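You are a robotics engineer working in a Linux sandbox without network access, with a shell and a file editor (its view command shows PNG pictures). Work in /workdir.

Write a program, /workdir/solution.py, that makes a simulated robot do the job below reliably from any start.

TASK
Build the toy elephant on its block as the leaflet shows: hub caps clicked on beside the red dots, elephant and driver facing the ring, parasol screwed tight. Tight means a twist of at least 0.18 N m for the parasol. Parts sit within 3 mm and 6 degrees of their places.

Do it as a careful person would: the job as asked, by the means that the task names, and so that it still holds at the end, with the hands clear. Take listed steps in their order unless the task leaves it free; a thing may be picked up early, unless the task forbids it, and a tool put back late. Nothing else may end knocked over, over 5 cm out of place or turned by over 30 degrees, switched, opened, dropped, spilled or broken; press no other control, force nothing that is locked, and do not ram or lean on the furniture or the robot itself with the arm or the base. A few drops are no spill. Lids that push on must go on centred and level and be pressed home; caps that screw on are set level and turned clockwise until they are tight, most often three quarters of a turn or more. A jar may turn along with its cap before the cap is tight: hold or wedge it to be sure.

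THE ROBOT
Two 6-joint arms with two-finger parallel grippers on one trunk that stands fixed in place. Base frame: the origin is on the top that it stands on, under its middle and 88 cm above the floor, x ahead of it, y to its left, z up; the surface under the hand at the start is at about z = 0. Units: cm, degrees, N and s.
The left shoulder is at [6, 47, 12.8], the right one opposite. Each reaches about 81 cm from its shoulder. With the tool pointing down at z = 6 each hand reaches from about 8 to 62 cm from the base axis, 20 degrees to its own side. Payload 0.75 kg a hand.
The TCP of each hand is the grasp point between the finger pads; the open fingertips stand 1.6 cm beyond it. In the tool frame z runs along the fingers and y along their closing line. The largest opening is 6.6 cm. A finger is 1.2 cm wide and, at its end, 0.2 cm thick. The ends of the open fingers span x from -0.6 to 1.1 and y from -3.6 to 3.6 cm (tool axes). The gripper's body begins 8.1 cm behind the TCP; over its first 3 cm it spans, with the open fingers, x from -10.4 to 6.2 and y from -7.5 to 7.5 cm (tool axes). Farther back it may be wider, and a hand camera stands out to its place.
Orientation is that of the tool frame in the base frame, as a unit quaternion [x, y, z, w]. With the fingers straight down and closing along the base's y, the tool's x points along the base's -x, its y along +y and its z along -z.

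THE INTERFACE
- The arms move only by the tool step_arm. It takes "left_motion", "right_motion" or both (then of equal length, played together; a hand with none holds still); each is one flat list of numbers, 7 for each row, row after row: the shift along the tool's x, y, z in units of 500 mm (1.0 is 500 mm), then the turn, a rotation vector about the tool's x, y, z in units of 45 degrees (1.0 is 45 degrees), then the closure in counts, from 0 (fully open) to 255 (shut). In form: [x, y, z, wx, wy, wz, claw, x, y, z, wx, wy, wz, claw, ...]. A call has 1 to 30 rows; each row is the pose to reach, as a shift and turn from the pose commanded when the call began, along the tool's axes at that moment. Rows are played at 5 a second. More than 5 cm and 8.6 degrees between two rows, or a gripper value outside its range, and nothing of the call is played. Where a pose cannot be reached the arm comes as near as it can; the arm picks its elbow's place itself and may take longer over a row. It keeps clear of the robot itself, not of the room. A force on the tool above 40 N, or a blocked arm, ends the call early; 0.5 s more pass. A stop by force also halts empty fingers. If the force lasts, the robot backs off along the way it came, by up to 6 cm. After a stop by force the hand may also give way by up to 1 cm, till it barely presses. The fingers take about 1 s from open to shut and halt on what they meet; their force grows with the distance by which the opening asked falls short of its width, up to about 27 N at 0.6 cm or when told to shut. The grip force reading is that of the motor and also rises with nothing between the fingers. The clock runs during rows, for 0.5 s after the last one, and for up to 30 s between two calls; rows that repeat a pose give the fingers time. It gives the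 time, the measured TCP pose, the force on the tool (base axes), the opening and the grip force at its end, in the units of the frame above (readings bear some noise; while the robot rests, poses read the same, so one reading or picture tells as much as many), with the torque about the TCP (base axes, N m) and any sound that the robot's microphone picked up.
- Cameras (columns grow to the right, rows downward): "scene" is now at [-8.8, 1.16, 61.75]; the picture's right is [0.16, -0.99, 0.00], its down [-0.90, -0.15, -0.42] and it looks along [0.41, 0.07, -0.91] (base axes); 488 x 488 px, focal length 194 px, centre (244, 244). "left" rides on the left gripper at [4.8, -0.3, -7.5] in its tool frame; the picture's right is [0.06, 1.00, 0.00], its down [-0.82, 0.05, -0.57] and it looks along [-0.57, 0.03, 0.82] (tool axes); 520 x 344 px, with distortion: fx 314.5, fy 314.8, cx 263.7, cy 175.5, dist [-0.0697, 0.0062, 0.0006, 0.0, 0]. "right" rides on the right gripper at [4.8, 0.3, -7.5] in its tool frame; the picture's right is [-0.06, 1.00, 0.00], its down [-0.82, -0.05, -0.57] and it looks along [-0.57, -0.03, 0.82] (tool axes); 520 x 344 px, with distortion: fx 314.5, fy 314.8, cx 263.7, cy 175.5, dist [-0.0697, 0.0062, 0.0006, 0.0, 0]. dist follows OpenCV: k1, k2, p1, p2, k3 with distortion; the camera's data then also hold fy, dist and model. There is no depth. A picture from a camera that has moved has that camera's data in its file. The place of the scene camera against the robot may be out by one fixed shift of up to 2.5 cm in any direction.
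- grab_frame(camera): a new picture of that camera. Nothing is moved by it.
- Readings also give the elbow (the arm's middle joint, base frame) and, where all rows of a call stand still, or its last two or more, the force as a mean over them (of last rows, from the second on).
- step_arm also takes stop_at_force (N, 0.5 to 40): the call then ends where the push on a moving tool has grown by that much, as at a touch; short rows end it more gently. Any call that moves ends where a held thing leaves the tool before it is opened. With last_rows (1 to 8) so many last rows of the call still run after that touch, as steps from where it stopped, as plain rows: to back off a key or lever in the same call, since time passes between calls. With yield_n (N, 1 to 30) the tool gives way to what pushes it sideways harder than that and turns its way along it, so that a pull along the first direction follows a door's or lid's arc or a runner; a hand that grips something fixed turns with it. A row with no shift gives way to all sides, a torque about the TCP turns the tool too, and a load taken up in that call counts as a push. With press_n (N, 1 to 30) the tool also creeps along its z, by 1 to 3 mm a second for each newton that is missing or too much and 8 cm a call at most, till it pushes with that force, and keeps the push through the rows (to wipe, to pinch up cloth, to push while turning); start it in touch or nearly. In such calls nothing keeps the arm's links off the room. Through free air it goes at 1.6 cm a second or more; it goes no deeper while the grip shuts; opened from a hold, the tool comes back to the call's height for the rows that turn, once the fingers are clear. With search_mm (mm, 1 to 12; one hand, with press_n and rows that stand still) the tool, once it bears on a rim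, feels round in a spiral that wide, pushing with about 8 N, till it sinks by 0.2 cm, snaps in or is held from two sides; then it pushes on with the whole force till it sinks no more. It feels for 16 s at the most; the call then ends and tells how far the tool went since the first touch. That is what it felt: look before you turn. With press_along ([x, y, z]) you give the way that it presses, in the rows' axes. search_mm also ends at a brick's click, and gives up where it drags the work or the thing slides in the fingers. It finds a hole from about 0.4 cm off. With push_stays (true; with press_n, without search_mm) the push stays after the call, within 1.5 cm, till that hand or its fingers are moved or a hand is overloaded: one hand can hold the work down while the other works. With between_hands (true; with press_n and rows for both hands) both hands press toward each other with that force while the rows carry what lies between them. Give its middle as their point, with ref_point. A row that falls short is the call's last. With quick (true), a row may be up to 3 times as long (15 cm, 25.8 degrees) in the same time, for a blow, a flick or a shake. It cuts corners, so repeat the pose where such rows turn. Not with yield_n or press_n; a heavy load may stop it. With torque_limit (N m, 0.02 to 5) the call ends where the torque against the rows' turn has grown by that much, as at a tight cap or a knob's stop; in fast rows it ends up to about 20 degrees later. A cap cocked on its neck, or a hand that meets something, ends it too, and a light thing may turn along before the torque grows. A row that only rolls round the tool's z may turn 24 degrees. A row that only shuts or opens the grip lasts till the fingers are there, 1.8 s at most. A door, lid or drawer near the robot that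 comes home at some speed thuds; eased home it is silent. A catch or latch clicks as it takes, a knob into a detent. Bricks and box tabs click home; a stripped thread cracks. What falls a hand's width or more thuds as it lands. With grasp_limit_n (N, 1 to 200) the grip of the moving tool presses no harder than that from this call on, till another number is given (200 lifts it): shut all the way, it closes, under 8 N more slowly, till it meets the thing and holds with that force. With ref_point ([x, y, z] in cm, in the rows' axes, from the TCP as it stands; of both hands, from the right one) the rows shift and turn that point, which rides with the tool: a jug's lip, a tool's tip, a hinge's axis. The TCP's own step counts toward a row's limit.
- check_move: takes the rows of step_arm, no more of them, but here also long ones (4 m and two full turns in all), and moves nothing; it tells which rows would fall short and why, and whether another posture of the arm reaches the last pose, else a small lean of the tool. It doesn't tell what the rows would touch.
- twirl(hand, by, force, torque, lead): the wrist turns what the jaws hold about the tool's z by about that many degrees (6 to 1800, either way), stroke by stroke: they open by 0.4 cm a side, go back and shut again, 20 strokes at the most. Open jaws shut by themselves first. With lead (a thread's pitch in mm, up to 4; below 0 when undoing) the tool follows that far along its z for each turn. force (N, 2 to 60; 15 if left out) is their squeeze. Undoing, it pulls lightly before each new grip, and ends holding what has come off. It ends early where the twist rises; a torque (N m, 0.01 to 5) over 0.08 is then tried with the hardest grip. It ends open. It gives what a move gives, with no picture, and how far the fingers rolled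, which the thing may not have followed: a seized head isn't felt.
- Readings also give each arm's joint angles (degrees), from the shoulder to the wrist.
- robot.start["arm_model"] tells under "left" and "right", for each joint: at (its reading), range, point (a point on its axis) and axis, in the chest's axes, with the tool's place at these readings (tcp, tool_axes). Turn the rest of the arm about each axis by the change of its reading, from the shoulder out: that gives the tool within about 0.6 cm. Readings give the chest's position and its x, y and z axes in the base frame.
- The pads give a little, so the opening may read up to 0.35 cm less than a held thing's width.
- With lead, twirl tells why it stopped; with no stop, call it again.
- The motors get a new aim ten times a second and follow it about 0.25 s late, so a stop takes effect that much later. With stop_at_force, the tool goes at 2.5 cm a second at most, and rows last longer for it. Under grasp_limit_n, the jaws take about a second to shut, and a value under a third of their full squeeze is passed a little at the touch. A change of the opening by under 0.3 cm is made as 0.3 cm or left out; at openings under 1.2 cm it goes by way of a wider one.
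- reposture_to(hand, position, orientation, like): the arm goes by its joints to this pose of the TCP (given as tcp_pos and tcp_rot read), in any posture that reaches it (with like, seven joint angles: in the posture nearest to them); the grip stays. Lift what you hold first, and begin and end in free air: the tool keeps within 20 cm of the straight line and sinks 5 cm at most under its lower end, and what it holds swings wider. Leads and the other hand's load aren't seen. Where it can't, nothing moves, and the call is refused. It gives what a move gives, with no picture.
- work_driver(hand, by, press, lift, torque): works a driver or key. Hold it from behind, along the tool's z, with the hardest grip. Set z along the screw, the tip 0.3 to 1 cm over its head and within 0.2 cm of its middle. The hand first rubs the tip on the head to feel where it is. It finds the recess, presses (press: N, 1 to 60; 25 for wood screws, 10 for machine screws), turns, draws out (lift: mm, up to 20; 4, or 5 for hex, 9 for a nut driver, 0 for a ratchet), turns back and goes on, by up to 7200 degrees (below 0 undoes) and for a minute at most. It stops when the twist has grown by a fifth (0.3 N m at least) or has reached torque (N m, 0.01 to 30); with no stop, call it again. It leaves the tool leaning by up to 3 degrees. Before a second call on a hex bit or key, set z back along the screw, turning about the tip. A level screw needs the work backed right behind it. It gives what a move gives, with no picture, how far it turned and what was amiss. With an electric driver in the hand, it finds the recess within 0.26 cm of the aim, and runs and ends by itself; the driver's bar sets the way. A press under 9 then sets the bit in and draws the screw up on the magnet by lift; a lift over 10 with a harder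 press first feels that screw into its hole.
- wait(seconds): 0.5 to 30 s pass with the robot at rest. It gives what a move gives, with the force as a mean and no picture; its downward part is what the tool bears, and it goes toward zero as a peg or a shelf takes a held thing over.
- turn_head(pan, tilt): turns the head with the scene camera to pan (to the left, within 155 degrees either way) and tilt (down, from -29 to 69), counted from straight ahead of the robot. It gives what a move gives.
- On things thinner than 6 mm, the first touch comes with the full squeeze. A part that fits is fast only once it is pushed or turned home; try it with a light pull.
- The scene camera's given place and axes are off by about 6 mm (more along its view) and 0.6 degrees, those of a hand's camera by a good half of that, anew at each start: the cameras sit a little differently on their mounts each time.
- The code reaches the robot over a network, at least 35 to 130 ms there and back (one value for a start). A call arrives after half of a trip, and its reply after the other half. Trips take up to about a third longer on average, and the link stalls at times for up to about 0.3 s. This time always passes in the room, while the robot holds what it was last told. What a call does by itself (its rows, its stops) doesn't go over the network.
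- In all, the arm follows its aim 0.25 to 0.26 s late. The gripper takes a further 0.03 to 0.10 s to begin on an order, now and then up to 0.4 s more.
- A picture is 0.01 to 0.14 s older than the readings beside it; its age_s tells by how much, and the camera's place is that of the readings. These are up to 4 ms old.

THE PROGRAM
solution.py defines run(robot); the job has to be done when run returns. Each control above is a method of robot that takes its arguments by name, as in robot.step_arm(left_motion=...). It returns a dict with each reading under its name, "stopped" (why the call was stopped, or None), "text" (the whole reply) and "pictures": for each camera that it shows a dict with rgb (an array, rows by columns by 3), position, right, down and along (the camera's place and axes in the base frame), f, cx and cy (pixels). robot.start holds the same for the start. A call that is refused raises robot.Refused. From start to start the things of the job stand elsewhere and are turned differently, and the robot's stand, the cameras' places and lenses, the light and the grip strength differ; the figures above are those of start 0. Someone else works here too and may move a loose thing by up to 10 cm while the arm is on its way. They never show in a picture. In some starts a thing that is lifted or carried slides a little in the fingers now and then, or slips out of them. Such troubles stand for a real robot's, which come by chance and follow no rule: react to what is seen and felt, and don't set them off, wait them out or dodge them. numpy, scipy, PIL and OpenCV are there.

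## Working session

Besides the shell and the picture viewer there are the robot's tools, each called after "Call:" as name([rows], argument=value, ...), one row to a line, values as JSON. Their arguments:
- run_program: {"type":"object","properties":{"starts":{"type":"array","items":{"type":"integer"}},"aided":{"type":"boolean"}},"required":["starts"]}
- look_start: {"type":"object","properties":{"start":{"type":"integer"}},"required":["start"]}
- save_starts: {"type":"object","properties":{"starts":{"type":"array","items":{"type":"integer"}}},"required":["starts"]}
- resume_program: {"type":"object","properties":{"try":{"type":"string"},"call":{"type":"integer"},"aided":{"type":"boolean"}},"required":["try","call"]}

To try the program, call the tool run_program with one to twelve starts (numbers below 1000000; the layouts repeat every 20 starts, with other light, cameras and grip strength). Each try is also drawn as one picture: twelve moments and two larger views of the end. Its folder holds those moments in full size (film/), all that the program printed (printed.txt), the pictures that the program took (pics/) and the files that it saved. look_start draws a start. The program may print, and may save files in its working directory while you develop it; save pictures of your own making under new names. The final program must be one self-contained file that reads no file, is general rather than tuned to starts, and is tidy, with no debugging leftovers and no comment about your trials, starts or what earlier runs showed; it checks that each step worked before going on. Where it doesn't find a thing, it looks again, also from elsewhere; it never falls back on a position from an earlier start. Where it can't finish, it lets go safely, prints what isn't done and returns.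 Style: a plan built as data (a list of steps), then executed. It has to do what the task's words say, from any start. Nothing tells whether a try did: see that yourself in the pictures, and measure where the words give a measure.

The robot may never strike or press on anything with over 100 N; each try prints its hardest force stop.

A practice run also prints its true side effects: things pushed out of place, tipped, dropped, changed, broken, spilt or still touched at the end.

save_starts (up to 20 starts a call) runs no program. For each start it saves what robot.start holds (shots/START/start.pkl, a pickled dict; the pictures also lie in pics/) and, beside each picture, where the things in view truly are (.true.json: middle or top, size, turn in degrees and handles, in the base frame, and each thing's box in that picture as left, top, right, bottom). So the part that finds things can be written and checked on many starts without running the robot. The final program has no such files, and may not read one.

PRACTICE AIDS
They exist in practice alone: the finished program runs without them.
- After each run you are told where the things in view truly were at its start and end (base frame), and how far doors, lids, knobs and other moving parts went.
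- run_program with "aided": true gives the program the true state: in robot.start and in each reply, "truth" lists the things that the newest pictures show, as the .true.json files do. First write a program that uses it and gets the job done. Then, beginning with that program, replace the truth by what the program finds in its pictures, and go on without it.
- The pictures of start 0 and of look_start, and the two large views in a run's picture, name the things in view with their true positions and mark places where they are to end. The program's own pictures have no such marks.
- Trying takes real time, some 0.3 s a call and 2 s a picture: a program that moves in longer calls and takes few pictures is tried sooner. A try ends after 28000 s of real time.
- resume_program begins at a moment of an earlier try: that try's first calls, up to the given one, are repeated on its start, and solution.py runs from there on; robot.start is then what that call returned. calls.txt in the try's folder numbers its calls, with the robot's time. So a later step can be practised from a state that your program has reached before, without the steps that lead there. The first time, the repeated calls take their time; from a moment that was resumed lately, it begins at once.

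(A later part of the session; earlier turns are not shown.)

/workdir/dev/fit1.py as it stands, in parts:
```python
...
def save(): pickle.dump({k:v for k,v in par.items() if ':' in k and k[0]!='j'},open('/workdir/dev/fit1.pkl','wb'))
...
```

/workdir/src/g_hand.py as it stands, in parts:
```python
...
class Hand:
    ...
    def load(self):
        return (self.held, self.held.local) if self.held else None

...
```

```bash
cd /workdir; cat runs/062_start179/printed.txt | head -60; head -80 runs/062_start179/calls.txt | cut -c1-200; cat dev/ends.py; cat dev/show.py
```

```text
Setback: the elephant cannot be moved out of the way.
Setback: the elephant cannot be moved out of the way.
Setback: the elephant cannot be moved out of the way.
Setback: the elephant cannot be moved out of the way.
Setback: the elephant cannot be moved out of the way.
Setback: the elephant cannot be moved out of the way.
Setback: the elephant cannot be moved out of the way.
Not done: front axle, rear axle, front wheel, rear wheel, front cap, rear cap, elephant, saddle, seat, driver, parasol.
1 1.6 s reposture_to
2 3.5 s reposture_to
3 4.7 s turn_head
4 4.8 s grab_frame
5 19.2 s step_arm
6 21.3 s step_arm
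7 21.4 s grab_frame
8 26.6 s step_arm
9 26.8 s grab_frame
10 30.9 s step_arm
11 31.0 s grab_frame
12 36.4 s step_arm
13 43.1 s step_arm
14 44.0 s step_arm
15 44.1 s grab_frame
16 51.1 s step_arm
17 53.2 s step_arm
18 53.3 s grab_frame
19 57.0 s step_arm
20 63.1 s step_arm
21 63.3 s grab_frame
22 65.8 s step_arm
23 65.9 s grab_frame
24 67.3 s step_arm
25 70.1 s step_arm
26 72.2 s step_arm
27 74.2 s step_arm
28 76.4 s step_arm
29 76.6 s grab_frame
30 79.7 s step_arm
31 81.3 s step_arm
32 84.4 s step_arm
33 84.5 s grab_frame
34 89.7 s step_arm
35 89.8 s grab_frame
36 92.2 s step_arm
37 94.3 s step_arm
38 96.3 s step_arm
39 96.5 s grab_frame
40 98.7 s step_arm
41 100.8 s step_arm
42 101.0 s grab_frame
43 103.2 s step_arm
44 103.3 s grab_frame
45 105.7 s step_arm
46 107.8 s step_arm
47 109.8 s step_arm
48 111.8 s step_arm
49 112.0 s grab_frame
50 114.2 s step_arm
51 114.3 s grab_frame
52 118.3 s step_arm
53 118.5 s grab_frame
54 122.2 s step_arm
55 122.3 s grab_frame
56 124.9 s step_arm
57 126.4 s step_arm
58 129.4 s step_arm
59 129.6 s grab_frame
60 131.3 s step_arm
61 136.8 s step_arm
62 136.9 s grab_frame
63 141.6 s step_arm
64 141.7 s grab_frame
65 145.8 s grab_frame
66 151.1 s step_arm
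67 151.3 s grab_frame
68 164.9 s step_arm
69 165.7 s step_arm
70 165.8 s grab_frame
71 172.6 s step_arm
72 175.0 s step_arm
73 175.2 s grab_frame
74 186.9 s step_arm
75 189.4 s step_arm
76 189.5 s grab_frame
77 195.5 s step_arm
78 195.6 s grab_frame
79 206.0 s step_arm
80 206.1 s grab_frame
"""ends.py run : the closing close-ups of each try of a run, side by side"""
import sys,glob,os
from PIL import Image,ImageDraw
runs=sorted(glob.glob(f'/workdir/runs/{sys.argv[1]}_start*')); runs=runs[int(sys.argv[2]):int(sys.argv[3])]
picks=[int(k) for k in sys.argv[4].split(',')]
S=Image.new('RGB',(520*len(picks),344*len(runs)))
for r,run in enumerate(runs):
    pics=sorted(glob.glob(run+'/pics/*.png'),key=lambda p:int(os.path.basename(p).split('_')[0]))
    last=max(k for k,p in enumerate(pics) if 'scene' in p); pics=pics[last+1:]
    print(run,len(pics))
    for c,k in enumerate(picks):
        if -len(pics)<=k<len(pics):
            im=Image.open(pics[k]).convert('RGB').rotate(180); ImageDraw.Draw(im).text((4,4),run[-3:]+' '+os.path.basename(pics[k]),fill=(255,255,0)); S.paste(im,(520*c,344*r))
S.save('/tmp/a.png')
"""show.py run call[,call..] [things] : the looks with the fitted models drawn over them"""
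exec(open('/workdir/dev/replay.py').read())
run=sys.argv[1]; calls=sys.argv[2].split(','); names=sys.argv[3].replace('_',' ').split(',') if len(sys.argv)>3 and sys.argv[3]!='-' else None
scale=int(sys.argv[4]) if len(sys.argv)>4 else 2
crop=tuple(map(int,sys.argv[5].split(','))) if len(sys.argv)>5 else None
ims=[]
for c in calls:
    sc,L,R,eyes,cam,p,d=load(f'/workdir/runs/{run}/looks/{c}.pkl','after')
    view=inv(cam.pose)
    allb=sc.bodies(cam)
    if names==['none']: bodies=[]; 
    elif names: bodies=[b for n in names for b in allb if (n=='fingers' and b[0] is sc.hands[d['side']].fingers and np.allclose(b[1],view@sc.hands[d['side']].tool.pose)) or (n!='fingers' and b[0] is sc[n].shape and np.allclose(b[1],view@sc[n].pose))]
    else: bodies=allb
    im=overlay(p,bodies,scale,crop,[b for b in allb if all(b is not x for x in bodies)]) if bodies else Image.fromarray(p.rgb).resize((p.width*scale,p.height*scale),Image.BICUBIC).rotate(180)
    ImageDraw.Draw(im).text((4,4),c,fill=(255,255,0)); ims.append(im)
cols=max(1,min(len(ims),2100//ims[0].width)); rows=-(-len(ims)//cols)
S=Image.new('RGB',(cols*ims[0].width,rows*ims[0].height))
for k,im in enumerate(ims): S.paste(im,(k%cols*ims[0].width,k//cols*ims[0].height))
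S.save('/tmp/a.png')
```

```bash
cd /workdir; python3 - <<'E'
from PIL import Image,ImageDraw
import glob,os
r='runs/062_start179/pics/'
names=['004_scene','008_right','011_right','013_right','019_left','023_left','028_left','030_left','038_left','043_left','046_left','054_left']
S=Image.new('RGB',(520*4,344*3))
for k,n in enumerate(names):
    im=Image.open(r+n+'.png').convert('RGB')
    if 'scene' in n: im=im.crop((120,80,380,252)).resize((520,344),Image.BICUBIC)
    else: im=im.rotate(180)
    ImageDraw.Draw(im).text((4,4),n,fill=(255,255,0)); S.paste(im,(520*(k%4),344*(k//4)))
S.save('/tmp/a.png')
E
```

```text
(no output)
```

View /tmp/a.png

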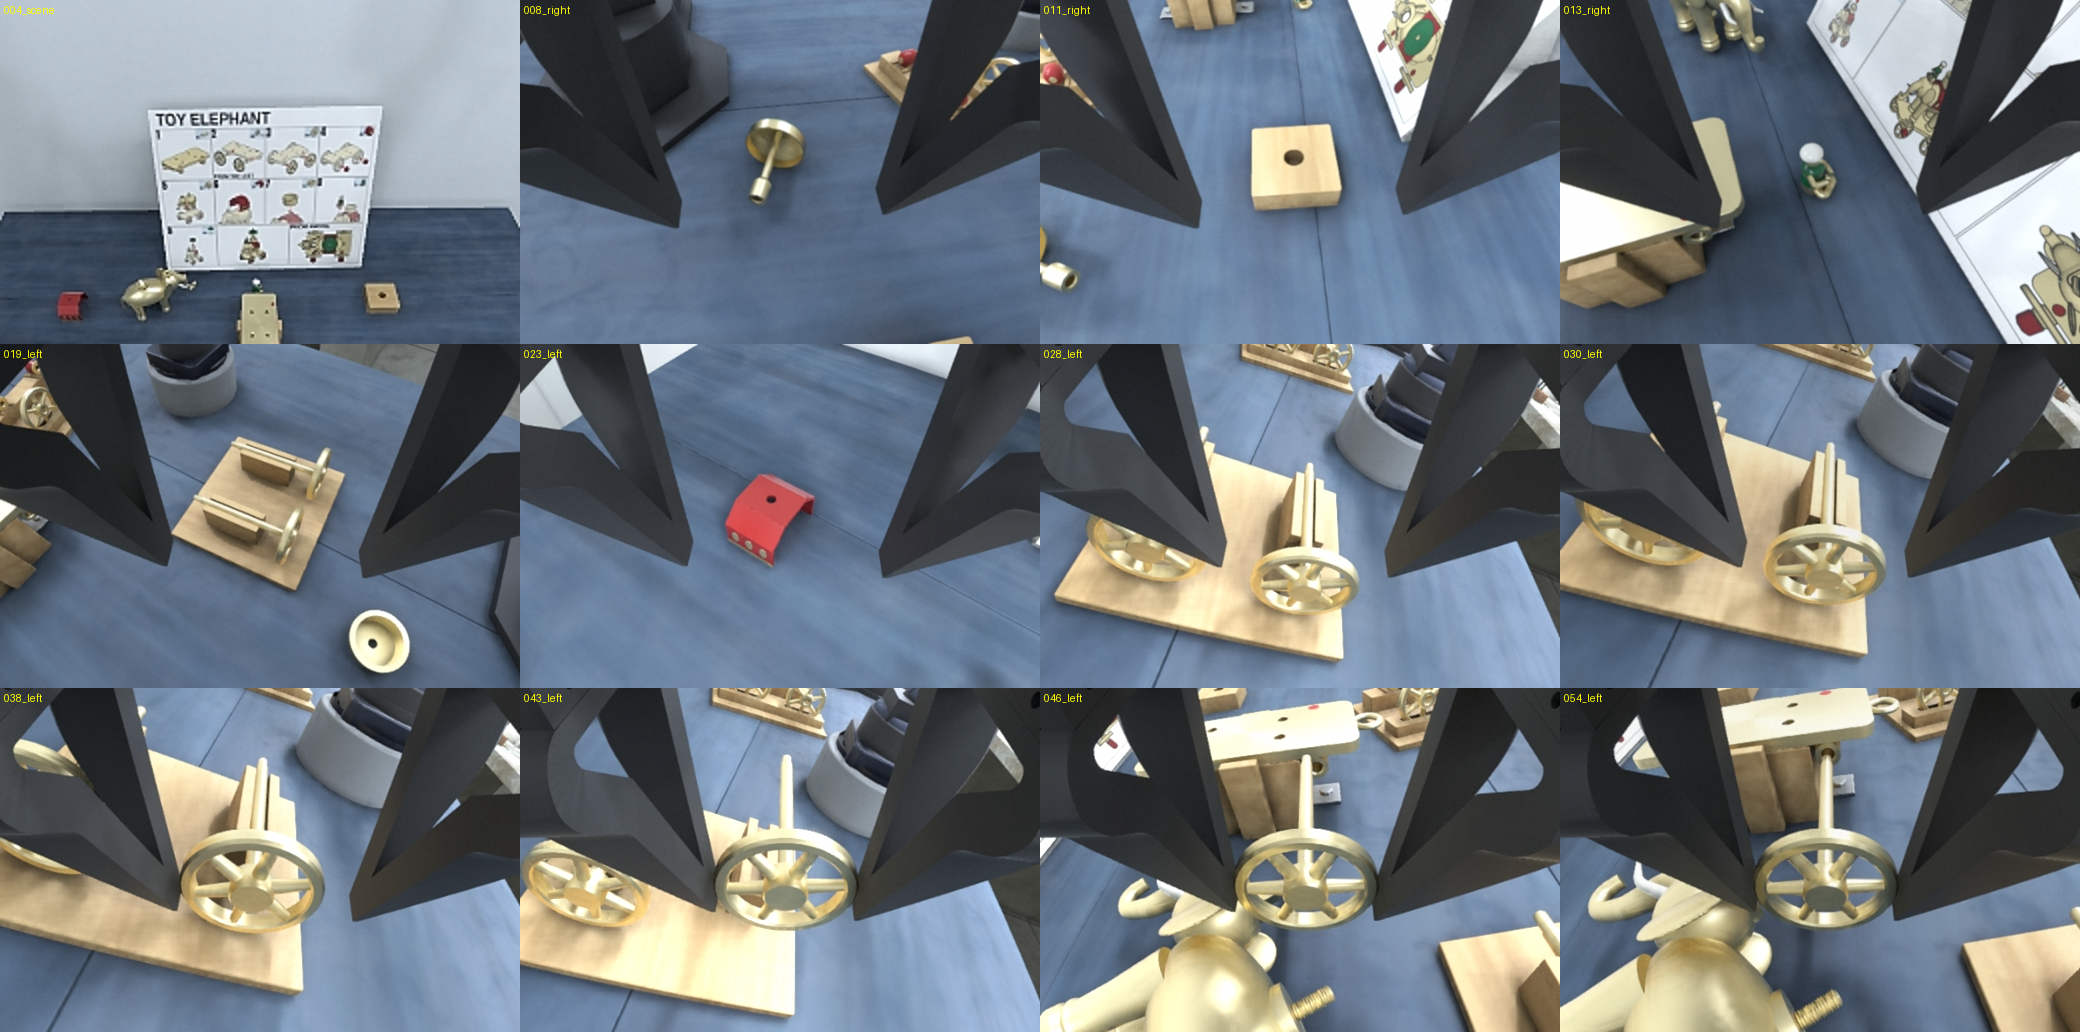

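View /workdir/runs/062_start179/film.png

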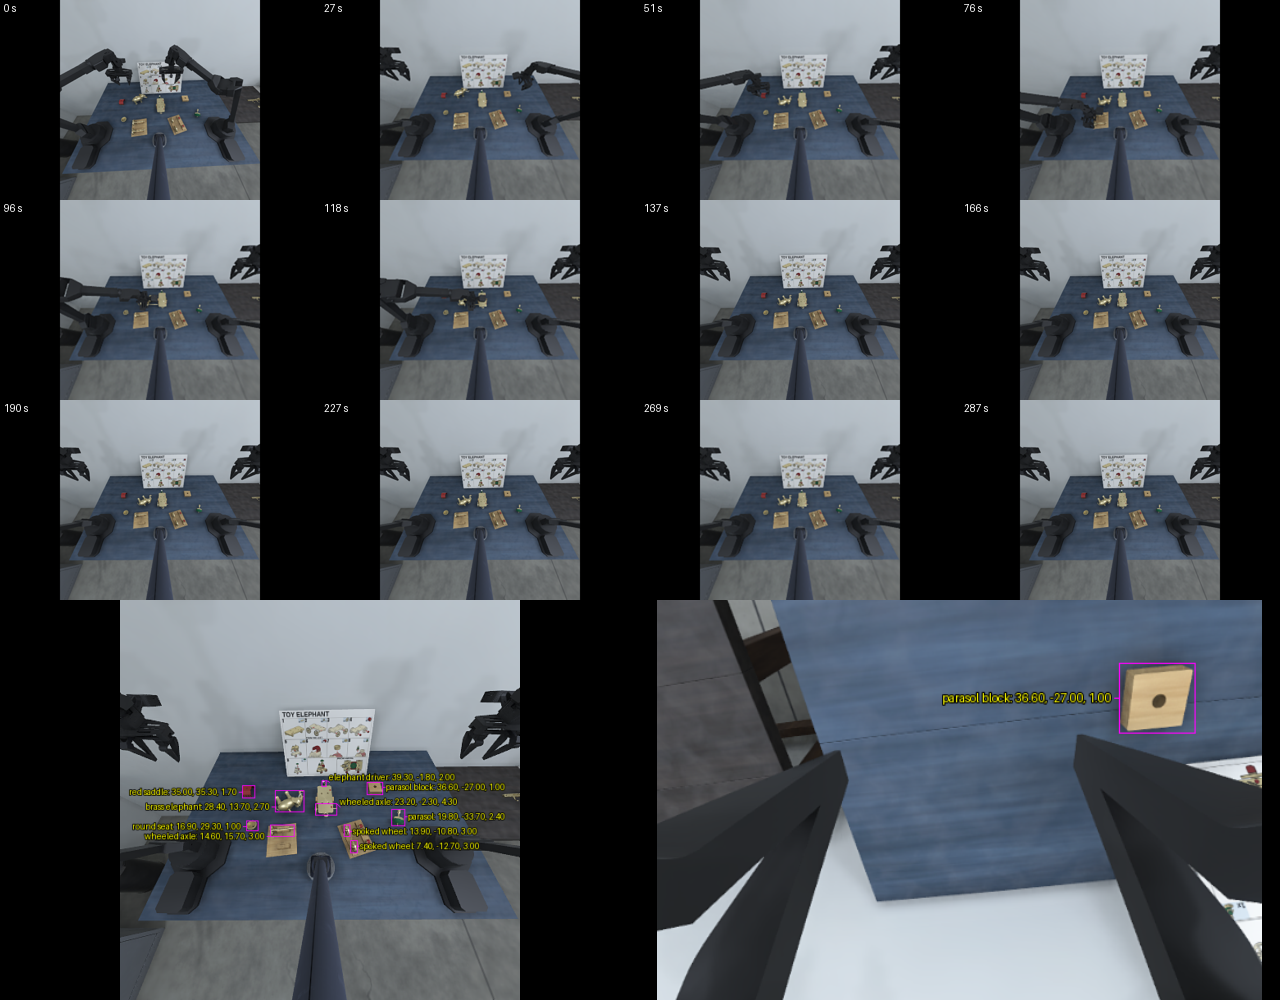

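```bash
cd /workdir; cat > solution.py <<'E'
def run(robot):
    s = robot.start
    print({k: v for k, v in s.items() if 'tcp' in k or 'elbow' in k or 'joint' in k})
    robot.grab_frame(camera='scene')
E
for n in 011_right 013_right 019_left 023_left; do python3 -c "
import json;d=json.load(open('runs/062_start179/pics/$n.json'));print('$n',{k:d[k] for k in d if k in('position','along','down')})"; done; ls runs/062_start179/film
```

```text
011_right {'position': [36.15, -39.95, 19.84], 'down': [-0.0056, 0.82, 0.5724], 'along': [0.0284, 0.5723, -0.8196]}
013_right {'position': [35.66, -12.01, 18.19], 'down': [0.2057, 0.7815, 0.589], 'along': [0.1786, 0.5617, -0.8078]}
019_left {'position': [23.44, 24.73, 24.55], 'down': [-0.6846, -0.4479, 0.575], 'along': [-0.4811, -0.3149, -0.8181]}
023_left {'position': [25.05, 27.72, 20.39], 'down': [0.6921, 0.5092, 0.5114], 'along': [0.4153, 0.2986, -0.8593]}
00_0s.png
01_27s.png
02_51s.png
03_76s.png
04_96s.png
05_118s.png
06_137s.png
07_166s.png
08_190s.png
09_227s.png
10_269s.png
11_287s.png
```

Call:
resume_program(try="062_start179", call=12)

```text
start 179: the program ran to its end; ended at 37 s after 1 calls; force stops 0; side effects: none; picture: runs/063_start179/film.png
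truly, at the start (base frame, cm): wheeled axle middle [7.1, 15.3, 3.0], turned 96.0 degrees; spoked wheel middle [7.4, -12.7, 3.0], turned 17.0 degrees; wheeled axle middle [13.9, 16.0, 3.0], turned 96.0 degrees; spoked wheel middle [13.9, -10.8, 3.0], turned 17.0 degrees; brass elephant middle [35.8, 17.3, 5.0], turned 24.0 degrees; red saddle middle [35.0, 35.3, 1.7], turned -180.0 degrees; round seat middle [16.9, 29.3, 1.0], turned 15.0 degrees; elephant driver middle [39.3, -1.8, 2.0], turned 47.0 degrees; parasol middle [19.8, -33.7, 2.4], turned 158.0 degrees; toy cart middle [26.8, -2.0, 4.7], turned -90.0 degrees; toy elephant leaflet middle [54.8, -3.4, 13.3], turned -89.0 degrees; parasol block middle [36.6, -27.0, 1.0], turned -90.0 degrees; wheel rack middle [11.6, -14.6, 1.2], turned -73.0 degrees; axle rest middle [10.5, 15.8, 1.6], turned -84.0 degrees
truly, at the end (base frame, cm): wheeled axle middle [7.1, 15.3, 3.0], turned 96.0 degrees; spoked wheel middle [7.4, -12.7, 3.0], turned 17.0 degrees; wheeled axle middle [13.9, 16.0, 3.0], turned 96.0 degrees; spoked wheel middle [13.9, -10.8, 3.0], turned 17.0 degrees; brass elephant middle [35.8, 17.3, 5.0], turned 24.0 degrees; red saddle middle [35.0, 35.3, 1.7], turned -180.0 degrees; round seat middle [16.9, 29.3, 1.0], turned 15.0 degrees; elephant driver middle [39.3, -1.8, 2.0], turned 47.0 degrees; parasol middle [19.8, -33.7, 2.4], turned 158.0 degrees; parasol block middle [36.6, -27.0, 1.0], turned -90.0 degrees
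{'left_tcp_pos': [27.72, 47.0, 30.31], 'left_tcp_rot': [0.0, 1.0, -0.001, 0.001], 'left_joint angles': [0.0, -25.0, 0.0, 99.9, 0.1, 105.0, -0.1], 'left_elbow': [-1.31, 47.0, 42.51], 'right_tcp_pos': [27.82, -46.91, 30.36], 'right_tcp_rot': [-0.003, 1.0, 0.001, 0.002], 'right_joint angles': [0.2, -24.9, 0.0, 99.8, 0.1, 104.9, -0.2], 'right_elbow': [-1.2, -46.98, 42.48], "right joints allow a turn about the tool's z of": [170.0, -170.0]}
```

Call:
resume_program(try="062_start179", call=14)

```text
start 179: the program ran to its end; ended at 44 s after 1 calls; force stops 0; side effects: none; picture: runs/064_start179/film.png
truly, at the start (base frame, cm): wheeled axle middle [7.1, 15.3, 3.0], turned 96.0 degrees; spoked wheel middle [7.4, -12.7, 3.0], turned 17.0 degrees; wheeled axle middle [13.9, 16.0, 3.0], turned 96.0 degrees; spoked wheel middle [13.9, -10.8, 3.0], turned 17.0 degrees; brass elephant middle [35.8, 17.3, 5.0], turned 24.0 degrees; red saddle middle [35.0, 35.3, 1.7], turned -180.0 degrees; round seat middle [16.9, 29.3, 1.0], turned 15.0 degrees; elephant driver middle [39.3, -1.8, 2.0], turned 47.0 degrees; parasol middle [19.8, -33.7, 2.4], turned 158.0 degrees; toy cart middle [26.8, -2.0, 4.7], turned -90.0 degrees; toy elephant leaflet middle [54.8, -3.4, 13.3], turned -89.0 degrees; parasol block middle [36.6, -27.0, 1.0], turned -90.0 degrees; wheel rack middle [11.6, -14.6, 1.2], turned -73.0 degrees; axle rest middle [10.5, 15.8, 1.6], turned -84.0 degrees
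truly, at the end (base frame, cm): wheeled axle middle [7.1, 15.3, 3.0], turned 96.0 degrees; spoked wheel middle [7.4, -12.7, 3.0], turned 17.0 degrees; wheeled axle middle [13.9, 16.0, 3.0], turned 96.0 degrees; spoked wheel middle [13.9, -10.8, 3.0], turned 17.0 degrees; brass elephant middle [35.8, 17.3, 5.0], turned 24.0 degrees; red saddle middle [35.0, 35.3, 1.7], turned -180.0 degrees; round seat middle [16.9, 29.3, 1.0], turned 15.0 degrees; elephant driver middle [39.3, -1.8, 2.0], turned 47.0 degrees; parasol middle [19.8, -33.7, 2.4], turned 158.0 degrees; axle rest middle [10.5, 15.8, 1.6], turned -84.0 degrees; toy cart middle [26.8, -2.0, 4.7], turned -90.0 degrees; parasol block middle [36.6, -27.0, 1.0], turned -90.0 degrees; wheel rack middle [11.6, -14.6, 1.2], turned -73.0 degrees; toy elephant leaflet middle [54.8, -3.4, 13.3], turned -89.0 degrees
{'left_tcp_pos': [19.47, 22.16, 17.12], 'left_tcp_rot': [0.966, 0.257, 0.0, 0.001], 'left_joint angles': [61.6, -13.3, 0.0, 115.3, 0.0, 77.9, -88.7], 'left_elbow': [5.49, 48.0, 43.41], 'right_tcp_pos': [27.78, -46.94, 30.37], 'right_tcp_rot': [-0.002, 1.0, 0.001, 0.002], 'right_joint angles': [0.1, -24.9, 0.0, 99.8, 0.1, 105.0, -0.1], 'right_elbow': [-1.2, -46.98, 42.48], "left joints allow a turn about the tool's z of": [80.0, -260.0]}
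```

Call:
resume_program(try="062_start179", call=13)

```text
start 179: the program ran to its end; ended at 43 s after 1 calls; force stops 0; side effects: none; picture: runs/065_start179/film.png
truly, at the start (base frame, cm): wheeled axle middle [7.1, 15.3, 3.0], turned 96.0 degrees; spoked wheel middle [7.4, -12.7, 3.0], turned 17.0 degrees; wheeled axle middle [13.9, 16.0, 3.0], turned 96.0 degrees; spoked wheel middle [13.9, -10.8, 3.0], turned 17.0 degrees; brass elephant middle [35.8, 17.3, 5.0], turned 24.0 degrees; red saddle middle [35.0, 35.3, 1.7], turned -180.0 degrees; round seat middle [16.9, 29.3, 1.0], turned 15.0 degrees; elephant driver middle [39.3, -1.8, 2.0], turned 47.0 degrees; parasol middle [19.8, -33.7, 2.4], turned 158.0 degrees; toy cart middle [26.8, -2.0, 4.7], turned -90.0 degrees; toy elephant leaflet middle [54.8, -3.4, 13.3], turned -89.0 degrees; parasol block middle [36.6, -27.0, 1.0], turned -90.0 degrees; wheel rack middle [11.6, -14.6, 1.2], turned -73.0 degrees; axle rest middle [10.5, 15.8, 1.6], turned -84.0 degrees
truly, at the end (base frame, cm): wheeled axle middle [7.1, 15.3, 3.0], turned 96.0 degrees; spoked wheel middle [7.4, -12.7, 3.0], turned 17.0 degrees; wheeled axle middle [13.9, 16.0, 3.0], turned 96.0 degrees; spoked wheel middle [13.9, -10.8, 3.0], turned 17.0 degrees; brass elephant middle [35.8, 17.3, 5.0], turned 24.0 degrees; red saddle middle [35.0, 35.3, 1.7], turned -180.0 degrees; round seat middle [16.9, 29.3, 1.0], turned 15.0 degrees; elephant driver middle [39.3, -1.8, 2.0], turned 47.0 degrees; parasol middle [19.8, -33.7, 2.4], turned 158.0 degrees; axle rest middle [10.5, 15.8, 1.6], turned -84.0 degrees; toy cart middle [26.8, -2.0, 4.7], turned -90.0 degrees; parasol block middle [36.6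, -27.0, 1.0], turned -90.0 degrees; wheel rack middle [11.6, -14.6, 1.2], turned -73.0 degrees; toy elephant leaflet middle [54.8, -3.4, 13.3], turned -89.0 degrees
{'left_tcp_pos': [19.46, 22.14, 17.13], 'left_tcp_rot': [0.966, 0.257, 0.0, 0.001], 'left_joint angles': [61.6, -13.3, 0.0, 115.3, 0.0, 77.9, -88.7], 'left_elbow': [5.5, 47.99, 43.4], 'right_tcp_pos': [27.8, -46.93, 30.39], 'right_tcp_rot': [-0.003, 1.0, 0.001, 0.002], 'right_joint angles': [0.1, -24.9, 0.0, 99.8, 0.1, 104.9, -0.2], 'right_elbow': [-1.19, -47.0, 42.5], "left joints allow a turn about the tool's z of": [80.0, -260.0]}
```

Call:
resume_program(try="062_start179", call=16)

```text
start 179: the program ran to its end; ended at 51 s after 1 calls; force stops 0; side effects: none; picture: runs/066_start179/film.png
truly, at the start (base frame, cm): wheeled axle middle [7.1, 15.3, 3.0], turned 96.0 degrees; spoked wheel middle [7.4, -12.7, 3.0], turned 17.0 degrees; wheeled axle middle [13.9, 16.0, 3.0], turned 96.0 degrees; spoked wheel middle [13.9, -10.8, 3.0], turned 17.0 degrees; brass elephant middle [35.8, 17.3, 5.0], turned 24.0 degrees; red saddle middle [35.0, 35.3, 1.7], turned -180.0 degrees; round seat middle [16.9, 29.3, 1.0], turned 15.0 degrees; elephant driver middle [39.3, -1.8, 2.0], turned 47.0 degrees; parasol middle [19.8, -33.7, 2.4], turned 158.0 degrees; toy cart middle [26.8, -2.0, 4.7], turned -90.0 degrees; toy elephant leaflet middle [54.8, -3.4, 13.3], turned -89.0 degrees; parasol block middle [36.6, -27.0, 1.0], turned -90.0 degrees; wheel rack middle [11.6, -14.6, 1.2], turned -73.0 degrees; axle rest middle [10.5, 15.8, 1.6], turned -84.0 degrees
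truly, at the end (base frame, cm): wheeled axle middle [7.1, 15.3, 3.0], turned 96.0 degrees; spoked wheel middle [7.4, -12.7, 3.0], turned 17.0 degrees; wheeled axle middle [13.9, 16.0, 3.0], turned 96.0 degrees; spoked wheel middle [13.9, -10.8, 3.0], turned 17.0 degrees; brass elephant middle [28.1, 13.6, 2.7], turned 100.0 degrees; red saddle middle [35.0, 35.3, 1.7], turned -180.0 degrees; round seat middle [16.9, 29.3, 1.0], turned 15.0 degrees; elephant driver middle [39.3, -1.8, 2.0], turned 47.0 degrees; parasol middle [19.8, -33.7, 2.4], turned 158.0 degrees; axle rest middle [10.5, 15.8, 1.6], turned -84.0 degrees; toy cart middle [26.8, -2.0, 4.7], turned -90.0 degrees; parasol block middle [36.6, -27.0, 1.0], turned -90.0 degrees; toy elephant leaflet middle [54.8, -3.4, 13.3], turned -89.0 degrees
{'left_tcp_pos': [27.77, 29.18, 13.14], 'left_tcp_rot': [-0.128, 0.991, -0.017, -0.031], 'left_joint angles': [36.5, -10.6, 0.0, 120.7, 4.2, 71.2, 49.8], 'left_elbow': [6.29, 46.8, 43.41], 'right_tcp_pos': [27.76, -46.96, 30.39], 'right_tcp_rot': [-0.002, 1.0, 0.001, 0.002], 'right_joint angles': [0.1, -25.0, 0.0, 99.8, 0.1, 105.0, -0.1], 'right_elbow': [-1.3, -46.98, 42.48], "left joints allow a turn about the tool's z of": [220.0, -120.0]}
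```

```bash
cd /workdir; cp /tmp/final_v2.py solution.py; wc -l src/*; grep -n "def \|^class " src/k_*.py src/j_*.py src/l_*.py | head -150
```

```text
    88 src/a_geometry.py
   118 src/b_shapes.py
    65 src/c_kinematics.py
   159 src/c_models.py
   277 src/d_vision.py
   205 src/e_belief.py
   290 src/f_scene.py
   354 src/g_hand.py
   175 src/h_eyes.py
    92 src/i_grips.py
   236 src/j_handling.py
   346 src/k_builder.py
   162 src/l_builder.py
    21 src/m_plan.py
  2588 total
src/k_builder.py:20:def twist_needed(turned):
src/k_builder.py:25:class Fitter(Handler):
src/k_builder.py:28:    def __init__(self, robot, plan):
src/k_builder.py:33:    def is_on(self, step):
src/k_builder.py:37:    def base_pose(self, step):
src/k_builder.py:44:    def seat_pose(self, step, left=0.0):
src/k_builder.py:47:    def way_in(self, step):
src/k_builder.py:50:    def way_out(self, step):
src/k_builder.py:53:    def misfit(self, step, point=(0, 0, 0)):
src/k_builder.py:61:    def place_costs(self, step):
src/k_builder.py:64:    def clear_way(self, part, pose, way, gap, stays=None):
src/k_builder.py:89:    def withdraw(self, hand, step):
src/k_builder.py:103:    def fetch(self, step):
src/k_builder.py:122:    def brace(self, hand, step):
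src/k_builder.py:129:        def tool(turned, left):
src/k_builder.py:161:        def press(force):
src/k_builder.py:170:    def unbrace(self, hand, step):
src/k_builder.py:177:    def mate(self, hand, step):
src/k_builder.py:183:        def tool(left):
src/k_builder.py:186:        def check_grip():
src/k_builder.py:191:        def line_up(left, within, pace):
src/k_builder.py:196:        def push(left, force=0.0):
src/k_builder.py:202:        def probe(left):
src/k_builder.py:209:        def enter(offsets):
src/k_builder.py:251:    def click(self, hand, step, press, back):
src/k_builder.py:253:        def squeeze(front, forces):
src/k_builder.py:273:    def plan_strokes(self, part):
src/k_builder.py:284:    def screw(self, step):
src/k_builder.py:290:        def stroke(*span):
src/k_builder.py:294:        def twist_missing():
src/k_builder.py:297:        def turn_on():
src/k_builder.py:328:    def turn_back(self, step):
src/j_handling.py:10:def lane_solids():
src/j_handling.py:15:class Handler:
src/j_handling.py:18:    def __init__(self, robot):
src/j_handling.py:23:    def costs_at(self, thing, pose, way=LIFT, gap=PICK_GAP, but=()):
src/j_handling.py:26:    def pick_cost(self, thing, pose):
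src/j_handling.py:29:    def see(self, hand, thing):
src/j_handling.py:37:    def watch(self, hand, observer=None):
src/j_handling.py:51:    def approach(self, thing, hold):
src/j_handling.py:57:        def tool(back=0.0):
src/j_handling.py:71:    def grasp(self, thing, hold):
src/j_handling.py:85:    def pick(self, thing, hold):
src/j_handling.py:91:    def let_go(self, hand, base=None):
src/j_handling.py:100:    def best_turn(self, hand, pose, way):
src/j_handling.py:108:    def put_down(self, hand, pose):
src/j_handling.py:120:    def free_poses(self, thing, up):
src/j_handling.py:140:    def set_aside(self, hand):
src/j_handling.py:150:    def plan_relay(self, thing, pick_costs, place_costs):
src/j_handling.py:154:        def onward(stop):
src/j_handling.py:157:        def by_way_of(stop):
src/j_handling.py:174:    def relay(self, thing, place_costs, unless=np.inf):
src/j_handling.py:181:    def plan_rakes(self, thing):
src/j_handling.py:198:    def rake_out(self, thing):
src/j_handling.py:217:    def slide_aside(self, fixture, middles, radii):
src/l_builder.py:6:class Builder(Fitter):
src/l_builder.py:9:    def __init__(self, robot, plan):
src/l_builder.py:13:    def sits(self, step, proud=0.25):
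src/l_builder.py:17:    def inspect(self, step):
src/l_builder.py:28:    def take_stock(self):
src/l_builder.py:41:    def leave(self, hand, step):
src/l_builder.py:48:    def tighten(self, step):
src/l_builder.py:57:    def carry_out(self, step):
src/l_builder.py:78:    def note_loss(self, hand):
src/l_builder.py:93:    def free_hands(self):
src/l_builder.py:110:    def give_up(self, hand):
src/l_builder.py:121:    def doubt(self, step):
src/l_builder.py:130:    def look_over(self):
src/l_builder.py:137:    def build(self):
```

```bash
cd /workdir; cat src/j_handling.py; sed -n 1,121p src/k_builder.py
```

```text
# ---------------------------------------------------------------- taking things up and putting them down

SLIDE = spread_of(0.3, 6)
CREEP = spread_of(0.015, 0.15)
LIFT = 4 * Z
Stop = namedtuple("Stop", "pose costs extra")
Relay = namedtuple("Relay", "cost hold pose")


def lane_solids():
    """The space beside the cart through which the axles, wheels and caps come."""
    return [box((-8.5, -11, -3.6), (8.5, 16, 0))]


class Handler:
    """Moves things about on the table."""

    def __init__(self, robot):
        self.scene = Scene()
        self.hands = [Hand(robot, self.scene, side) for side in SIDES]
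        self.eyes = Eyes(robot, self.scene)

    def costs_at(self, thing, pose, way=LIFT, gap=PICK_GAP, but=()):
        return {hand: grip_costs(hand, thing, pose, way, gap, but) for hand in self.hands}

    def pick_cost(self, thing, pose):
        return best_hold(thing, self.costs_at(thing, pose)).cost

    def see(self, hand, thing):
        """Makes sure by a look that a thing still lies where it did."""
        slacks = {thing: spread_of(0.4, 5)}
        if thing.parent and thing.parent.name in FIXTURES:
            slacks[thing.parent] = spread_of((0.4, 0.4, 0.02), (0.1, 0.1, 3))
        if self.eyes.look(hand, slacks).get(thing) is False:
            raise Trouble(f"the {thing.name} is not where it was")

    def watch(self, hand, observer=None):
        """Measures the held thing and all round it."""
        thing = hand.held
        if not hand.holds():
            raise Trouble(f"the {thing.name} has left the fingers")
        pads = apply(inv(thing.local), (0.3, 0, 1))
        slip = spread_about(pads, spread_of((0.4, 0.15, 0.4), (5, 14, 5), thing.local[:3, :3].T))
        self.scene.loosen(thing, spread_about(pads, CREEP))
        if self.eyes.look(hand, {thing: slip}).get(thing) is False:
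            self.eyes.look(hand, {thing: 4 * slip})
        if observer:
            self.eyes.look(observer, {thing: slip})
        thing.last_seen = thing.pose

    def approach(self, thing, hold):
        """Brings the open fingers round a thing."""
        hand, grip = hold.hand, hold.grip
        if hold.cost == np.inf:
            raise Trouble(f"no hand finds a grip on the {thing.name}")

        def tool(back=0.0):
            return thing.pose @ hold.turned @ grip.pose @ shift(0, 0, -back)

        hand.other.park()
        opening = hand.widest_opening(tool(2.2), grip.width, PICK_GAP, [thing])
        hand.travel_to(hand.joints_to(tool(STAND_OFF)), opening=opening)
        self.see(hand, thing)
        hand.settle(tool(2.2), within=0.3)
        self.see(hand, thing)
        hand.grip(hand.widest_opening(tool(), grip.width, PICK_GAP, [thing]))
        hand.settle(tool(), within=0.2, pace=0.2)
        self.see(hand, thing)
        hand.settle(tool(), within=0.13, pace=0.2)

    def grasp(self, thing, hold):
        scene, hand, grip = self.scene, hold.hand, hold.grip
        self.approach(thing, hold)
        hand.grip(0)
        if abs(hand.opening - grip.width) > 0.45:
            raise Trouble(f"the fingers missed the {thing.name}")
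        scene.attach(thing, hand.tool)
        hand.held, hand.width, thing.last_seen = thing, hand.opening, thing.pose
        middle, across = apply(hold.turned, grip.middle), thing.local[1, :3]
        scene.loosen(thing, spread_about(middle, spread_of(0.1, 2.5)))
        scene.constrain(hand.tool, thing, np.r_[across, np.radians(np.cross(middle, across))],
                        -apply(thing.local, middle)[1], 0.05)
        return hand

    def pick(self, thing, hold):
        hand = self.grasp(thing, hold)
        hand.back_off(shift(LIFT) @ hand.tool.pose)
        self.watch(hand)
        return hand

    def let_go(self, hand, base=None):
        """Opens the fingers and backs off; from then on the thing rides on this base."""
        hand.relax()
        opening = hand.widest_opening(hand.tool.pose, hand.opening, 0.4, [])
        self.scene.attach(hand.held, base)
        hand.held = None
        hand.grip(opening)
        hand.back_off(hand.tool.pose @ shift(0, 0, -STAND_OFF))

    def best_turn(self, hand, pose, way):
        """Of the held thing's look-alike turns, the one with which it best comes to a pose."""
        thing = hand.held
        costs = hold_costs(hand, pose @ look_alikes(thing) @ inv(thing.local), hand.opening, way, [], least=-0.05)
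        if costs.min() == np.inf:
            raise Trouble(f"the {hand.side} hand cannot bring the {thing.name} there in this grip")
        return look_alikes(thing)[costs.argmin()]

    def put_down(self, hand, pose):
        thing = hand.held
        pose = pose @ self.best_turn(hand, pose, LIFT)
        hand.travel_to(hand.joints_to(shift(0, 0, 3) @ pose @ inv(thing.local)))
        self.watch(hand)
        hand.settle(shift(0, 0, 0.6) @ pose @ inv(thing.local), within=0.2)
        hand.glide(shift(0, 0, -0.15) @ pose @ inv(thing.local), 0.1, free=False)
        self.let_go(hand)
        pose = shift(0, 0, -apply(thing.pose, thing.shape.vertices)[:, 2].min()) @ thing.pose
        self.scene.reset(thing, None, pose, thing.on_table(pose, 0.5, 6) + spread_of(0.05, 2))
        self.see(hand, thing)

    def free_poses(self, thing, up):
        """Poses for a thing on the table, out of the way and with room round them, the most promising first."""
        spins = thing.kind.spins if abs(up[2]) == 1 else 1
        yaws = np.arange(0, 360 / spins, 30) if spins else [0]
        places = np.array(list(product(np.arange(6, 50, 3.0), np.arange(-39, 40, 3.0), [0])))
        bodies = self.scene.obstacles(self.scene.family(thing)) + [(shape_of(lane_solids), self.scene["cart"].pose)]
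        field = room_among(bodies, places + 2 * Z, 0, 20)
        field[apply(inv(self.scene["leaflet"].pose), places)[:, 0] > -10] = 0
        reaches = np.array([norm(places - shoulder * (1, 1, 0), axis=1) for shoulder in SHOULDER.values()])
        worth = np.minimum(field - thing.shape.radius, 5) - 0.4 * np.maximum(reaches - 50, 0).max(0) \
            - 0.5 * np.maximum(28 - reaches, 0).max(0)
        taken, balls = [], shape_balls(thing.shape)
        for room, k in product((1.8, 1.0), np.argsort(-worth)):
            if field[k] > 3 and all(norm(places[k] - place) > 6 for place in taken):
                poses = [shift(places[k]) @ rz(yaw) @ thing.resting(up) for yaw in yaws]
                poses = [pose for pose in poses if room_among(bodies, apply(pose, balls[:, :3]), 0, 3).min() > room]
                if poses:
                    taken.append(places[k])
                    yield poses

    def set_aside(self, hand):
        """Puts the held thing down at the first free place to which the hand can bring it."""
        thing = hand.held
        for up, drop in product([*thing.kind.ups, thing.pose[2, :3]], (0, 0.4, 1.0)):
            for pose in chain(*islice(self.free_poses(thing, up), 8)):
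                tools = shift(0, 0, drop) @ pose @ look_alikes(thing) @ inv(thing.local)
                if hold_costs(hand, tools, hand.opening + PICK_GAP, LIFT, []).min() < 12:
                    return self.put_down(hand, shift(0, 0, drop) @ pose)
        raise Trouble(f"there is no place to put the {thing.name} down")

    def plan_relay(self, thing, pick_costs, place_costs):
        """Where to put a thing down so that it can be taken anew, for its place or for further stops on its way."""
        stops, best = [], Relay(np.inf, None, None)

        def onward(stop):
            return stop.extra + best_hold(thing, stop.costs, place_costs).cost

        def by_way_of(stop):
            hold = best_hold(thing, pick_costs, stop.costs)
            return Relay(hold.cost + onward(stop), hold, stop.pose)

        for rank, up in enumerate(thing.kind.ups):
            for count, poses in enumerate(islice(self.free_poses(thing, up), 5 if rank else 14)):
                stops += [Stop(pose, self.costs_at(thing, pose), 2 * rank) for pose in poses]
                best = min(best, *map(by_way_of, stops[-len(poses):]), key=attrgetter("cost"))
                if best.cost < 2 + count + 2 * rank:
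                    return best
        for _ in range(2):
            if stops and best.cost == np.inf:
                place_costs = {hand: np.hstack([stop.costs[hand] + onward(stop) for stop in stops])
                               for hand in self.hands}
                best = min(map(by_way_of, stops), key=attrgetter("cost"))
        return best

    def relay(self, thing, place_costs, unless=np.inf):
        """Puts a thing down where it can be taken in a better grip, unless that costs too much; tells if it did."""
        cost, hold, pose = self.plan_relay(thing, self.costs_at(thing, thing.pose), place_costs)
        if cost < unless:
            self.put_down(self.pick(thing, hold), pose)
        return cost < unless

    def plan_rakes(self, thing):
        """Ways to push a thing along the table with shut fingertips, as (cost, hand, tool's first pose, stroke)."""
        others, own = self.scene.obstacles([thing]), apply(thing.pose, shape_balls(thing.shape)[:, :3])
        turns = np.array([rz(aside) @ ry(lean) @ DOWN @ rz(spin) @ shift(-0.35, 0, -1.6) for aside, lean, spin
                          in product(range(0, 360, 30), range(5, 51, 15), range(0, 360, 45))])
        for way in np.c_[circle(16), np.zeros(16)]:
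            rooms = [room_among(others, own + way * length, 0, 5).min() for length in range(5)]
            if min(rooms) > min(rooms[0], 0.4) - 0.1:
                offs = own - thing.middle
                behind = (offs[abs(offs @ np.cross(Z, way)) < 0.8] @ way).min() - 1.0
                tools, stroke = shift(*(thing.middle + way * behind)[:2], 0.5) @ turns, 4.7 * way
                outcome = min(self.pick_cost(thing, shift(4 * way) @ thing.pose), 15) - rooms[-1]
                for hand in self.hands:
                    costs = hold_costs(hand, tools, 0, 0 * way, [])
                    costs += hold_costs(hand, shift(stroke) @ tools, 0, -stroke, [thing])
                    yield costs.min() / 2 + outcome, hand, tools[costs.argmin()], stroke

    def rake_out(self, thing):
        """Pushes a loose thing that no grip gets at into the open."""
        for _ in range(3):
            if thing.parent or self.pick_cost(thing, thing.pose) < np.inf:
                return
            cost, hand, tool, stroke = min(self.plan_rakes(thing), key=itemgetter(0), default=[np.inf] * 4)
            if cost == np.inf:
                return
            tool = inv(thing.pose) @ tool
            hand.other.park()
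            hand.grip(0)
            hand.travel_to(hand.joints_to(thing.pose @ tool @ shift(0, 0, -STAND_OFF)))
            self.eyes.look(hand)
            hand.settle(thing.pose @ tool, within=0.2, pace=0.2)
            hand.glide(shift(stroke) @ thing.pose @ tool, 0.15)
            hand.back_off(shift(-0.15 * stroke) @ hand.tool.pose @ shift(0, 0, -STAND_OFF))
            thing.local = shift(0.7 * stroke) @ thing.pose
            self.eyes.hunt(thing)

    def slide_aside(self, fixture, middles, radii):
        """Slides a fixture just clear of these balls, and never far from where it was found; tells if it could."""
        family = self.scene.family(fixture)
        others = self.scene.obstacles(family)
        own = np.vstack([apply(member.pose, shape_balls(member.shape)[:, :3]) for member in family])
        for length, way in product((1.5, 2.2, 2.9, 3.6, 4.2), np.c_[circle(16), np.zeros(16)]):
            move = shift(length * way - fixture.slid)
            if room_among([(member.shape, move @ member.pose) for member in family], middles, radii, 1).min() > 0.7 \
                    and room_among(others, apply(move, own), 0, 1).min() > 0.7:
                hold = best_hold(fixture, self.costs_at(fixture, fixture.pose, move[:3, 3], but=family))
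                if hold.cost < np.inf:
                    hand, fixture.slid = self.grasp(fixture, hold), length * way
                    hand.glide(move @ hand.tool.pose, 0.15, free=False)
                    self.let_go(hand)
                    self.scene.loosen(fixture, spread_of((0.2, 0.2, 0.1), (1, 1, 2)))
                    self.see(hand, fixture)
                    return True
        return False


# ---------------------------------------------------------------- fitting the parts

# A part goes to `seat` on `base`, the last `travel` cm along `way` (both in the base's frame); `tip` enters first.
# The fingers need `gap` more room than the part there, and aim so far `short` of it. With `backed`, the other hand
# holds the base against the push. Once let go, the part may stand `proud` by so much; `finish` tells how it is made
# fast. A `keyed` part looks nearly round but goes on only the right way round. A screw may drag along the part that
# it `clamps`, which is therefore set a little `askew`.
Step = namedtuple("Step", "part base seat way travel tip gap short backed proud finish keyed clamps askew",
                  defaults=[0.0, -0.15, False, 0.25, None, False, None, 0.0])
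Misfit = namedtuple("Misfit", "left aside turned")
CART_PLAY = spread_of((0.06, 0.06, 0.01), (0.1, 0.1, 0.7))
HOVER, NEARLY = 0.9, 0.3
FINGERTIPS = np.array(list(product((-0.15, 0.85), (-0.15, 0.15), [1.6])))
THREAD = 1470  # degrees by which the parasol turns until it meets the seat
FREE_TWISTS = [0.05] * 8  # N m that it is taken to need while it runs freely, until more of that is felt
TIGHT, FIRM = 0.4, 0.58  # N m over that
TWIST_RATE = 0.015  # N m that a degree adds on the seat


def twist_needed(turned):
    """More is asked of a twist that comes too early for the seat, or that grows slowly as the parts give."""
    return TIGHT if -70 < turned - THREAD < 55 or turned > THREAD + 170 else FIRM


class Fitter(Handler):
    """Puts parts in their places."""

    def __init__(self, robot, plan):
        super().__init__(robot)
        self.steps = {step.part: step for step in plan}
        self.screwed, self.twists = 0, list(FREE_TWISTS)

    def is_on(self, step):
        part = self.scene[step.part]
        return part.found and part.parent is self.scene[step.base]

    def base_pose(self, step):
        """Where a step's base is, or will be once it is fitted and pushed home itself."""
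        below = self.steps.get(step.base)
        if below and not self.is_on(below):
            return self.seat_pose(below)
        return shift(self.misfit(below).left * self.way_in(below) if step.backed else 0) @ self.scene[step.base].pose

    def seat_pose(self, step, left=0.0):
        return self.base_pose(step) @ shift(-step.way * left) @ step.seat

    def way_in(self, step):
        return self.base_pose(step)[:3, :3] @ step.way

    def way_out(self, step):
        return -(step.travel + HOVER) * self.way_in(step)

    def misfit(self, step, point=(0, 0, 0)):
        """How far a part has yet to go, how a point of it lies off that line, and by how much it is turned."""
        part, seat = self.scene[step.part], self.scene[step.base].pose @ step.seat
        pose = max((inv(seat) @ part.pose @ turned for turned in look_alikes(part)), key=np.trace)
        off, way = apply(pose, point) - point, step.way @ step.seat[:3, :3]
        aside = seat[:3, :3] @ (off - way * (off @ way))
        return Misfit(-off @ way, aside, norm(twist_of(pose)[3:5 + bool(part.kind.spins)]))

    def place_costs(self, step):
        return self.costs_at(self.scene[step.part], self.seat_pose(step, NEARLY), self.way_out(step), step.gap)

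    def clear_way(self, part, pose, way, gap, stays=None):
        """Moves aside what hinders the hand that takes a part to or from a pose."""
        scene = self.scene
        loose = [thing for thing in scene.things.values() if thing.found and thing.parent is None
                 and thing.name not in STEADY and thing not in (part, stays)]
        hold = best_hold(part, self.costs_at(part, pose, way, gap, list(chain(*map(scene.family, loose)))))
        if hold.cost == np.inf:
            return
        plain = best_hold(part, self.costs_at(part, pose, way, gap))
        hold = plain if plain.cost < hold.cost + 2 else hold
        tool = pose @ hold.turned @ hold.grip.pose
        tools = np.array([shift(way * share) @ tool for share in np.linspace(0, 1, 16)])
        load = (part, inv(hold.grip.pose))
        middles, radii = hold.hand.balls(hold.hand.joints_to(tools), hold.grip.width + PICK_GAP, load)
        for thing in loose:
            bodies = [(member.shape, member.pose) for member in scene.family(thing) if member is not part]
            room = room_among(bodies, middles, radii, 1).min()
            if room < 0.05 and thing.name not in FIXTURES:
                self.rake_out(thing)
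            if room < 0.25:
                moved = self.slide_aside(thing, middles, radii) if thing.name in FIXTURES \
                    else self.relay(thing, self.place_costs(self.steps[thing.name]))
                if not moved and room < 0.05:
                    raise Trouble(f"the {thing.name} cannot be moved out of the way")

    def withdraw(self, hand, step):
        """Tries the held part with a light pull and, if it comes, draws it off its base; tells whether it came."""
        before = self.misfit(step).left
        hand.back_off(shift(-1.1 * self.way_in(step)) @ hand.tool.pose, 0.15)
        self.scene.loosen(self.scene["cart"], CART_PLAY * 4)
        self.watch(hand)
        left = self.misfit(step).left
        if left < before + 0.7:
            return False
        self.scene.heard("pop")
        if left < step.travel + HOVER:
            hand.back_off(shift(self.way_out(step) + left * self.way_in(step)) @ hand.tool.pose, 0.2)
        return True

    def fetch(self, step):
        """Takes a part in a grip with which it can be fitted, and with its way free; gives the hand."""
        part = self.scene[step.part]
        self.clear_way(part, self.seat_pose(step, NEARLY), self.way_out(step), step.gap)
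        place_costs = self.place_costs(step)
        if self.is_on(step):
            pick_costs = self.costs_at(part, part.pose, self.way_out(step), step.gap)
            return self.grasp(part, best_hold(part, pick_costs, place_costs))
        for enough in (best_hold(part, place_costs).cost + 6, *[np.inf] * 3):
            if step.keyed:
                self.eyes.study(part)
            if self.pick_cost(part, part.pose) == np.inf:
                self.clear_way(part, part.pose, LIFT, PICK_GAP, stays=part.parent)
                self.rake_out(part)
            hold = best_hold(part, self.costs_at(part, part.pose), place_costs)
            if hold.cost < enough or not self.relay(part, place_costs, unless=hold.cost - 5):
                break
        return self.pick(part, hold)
```

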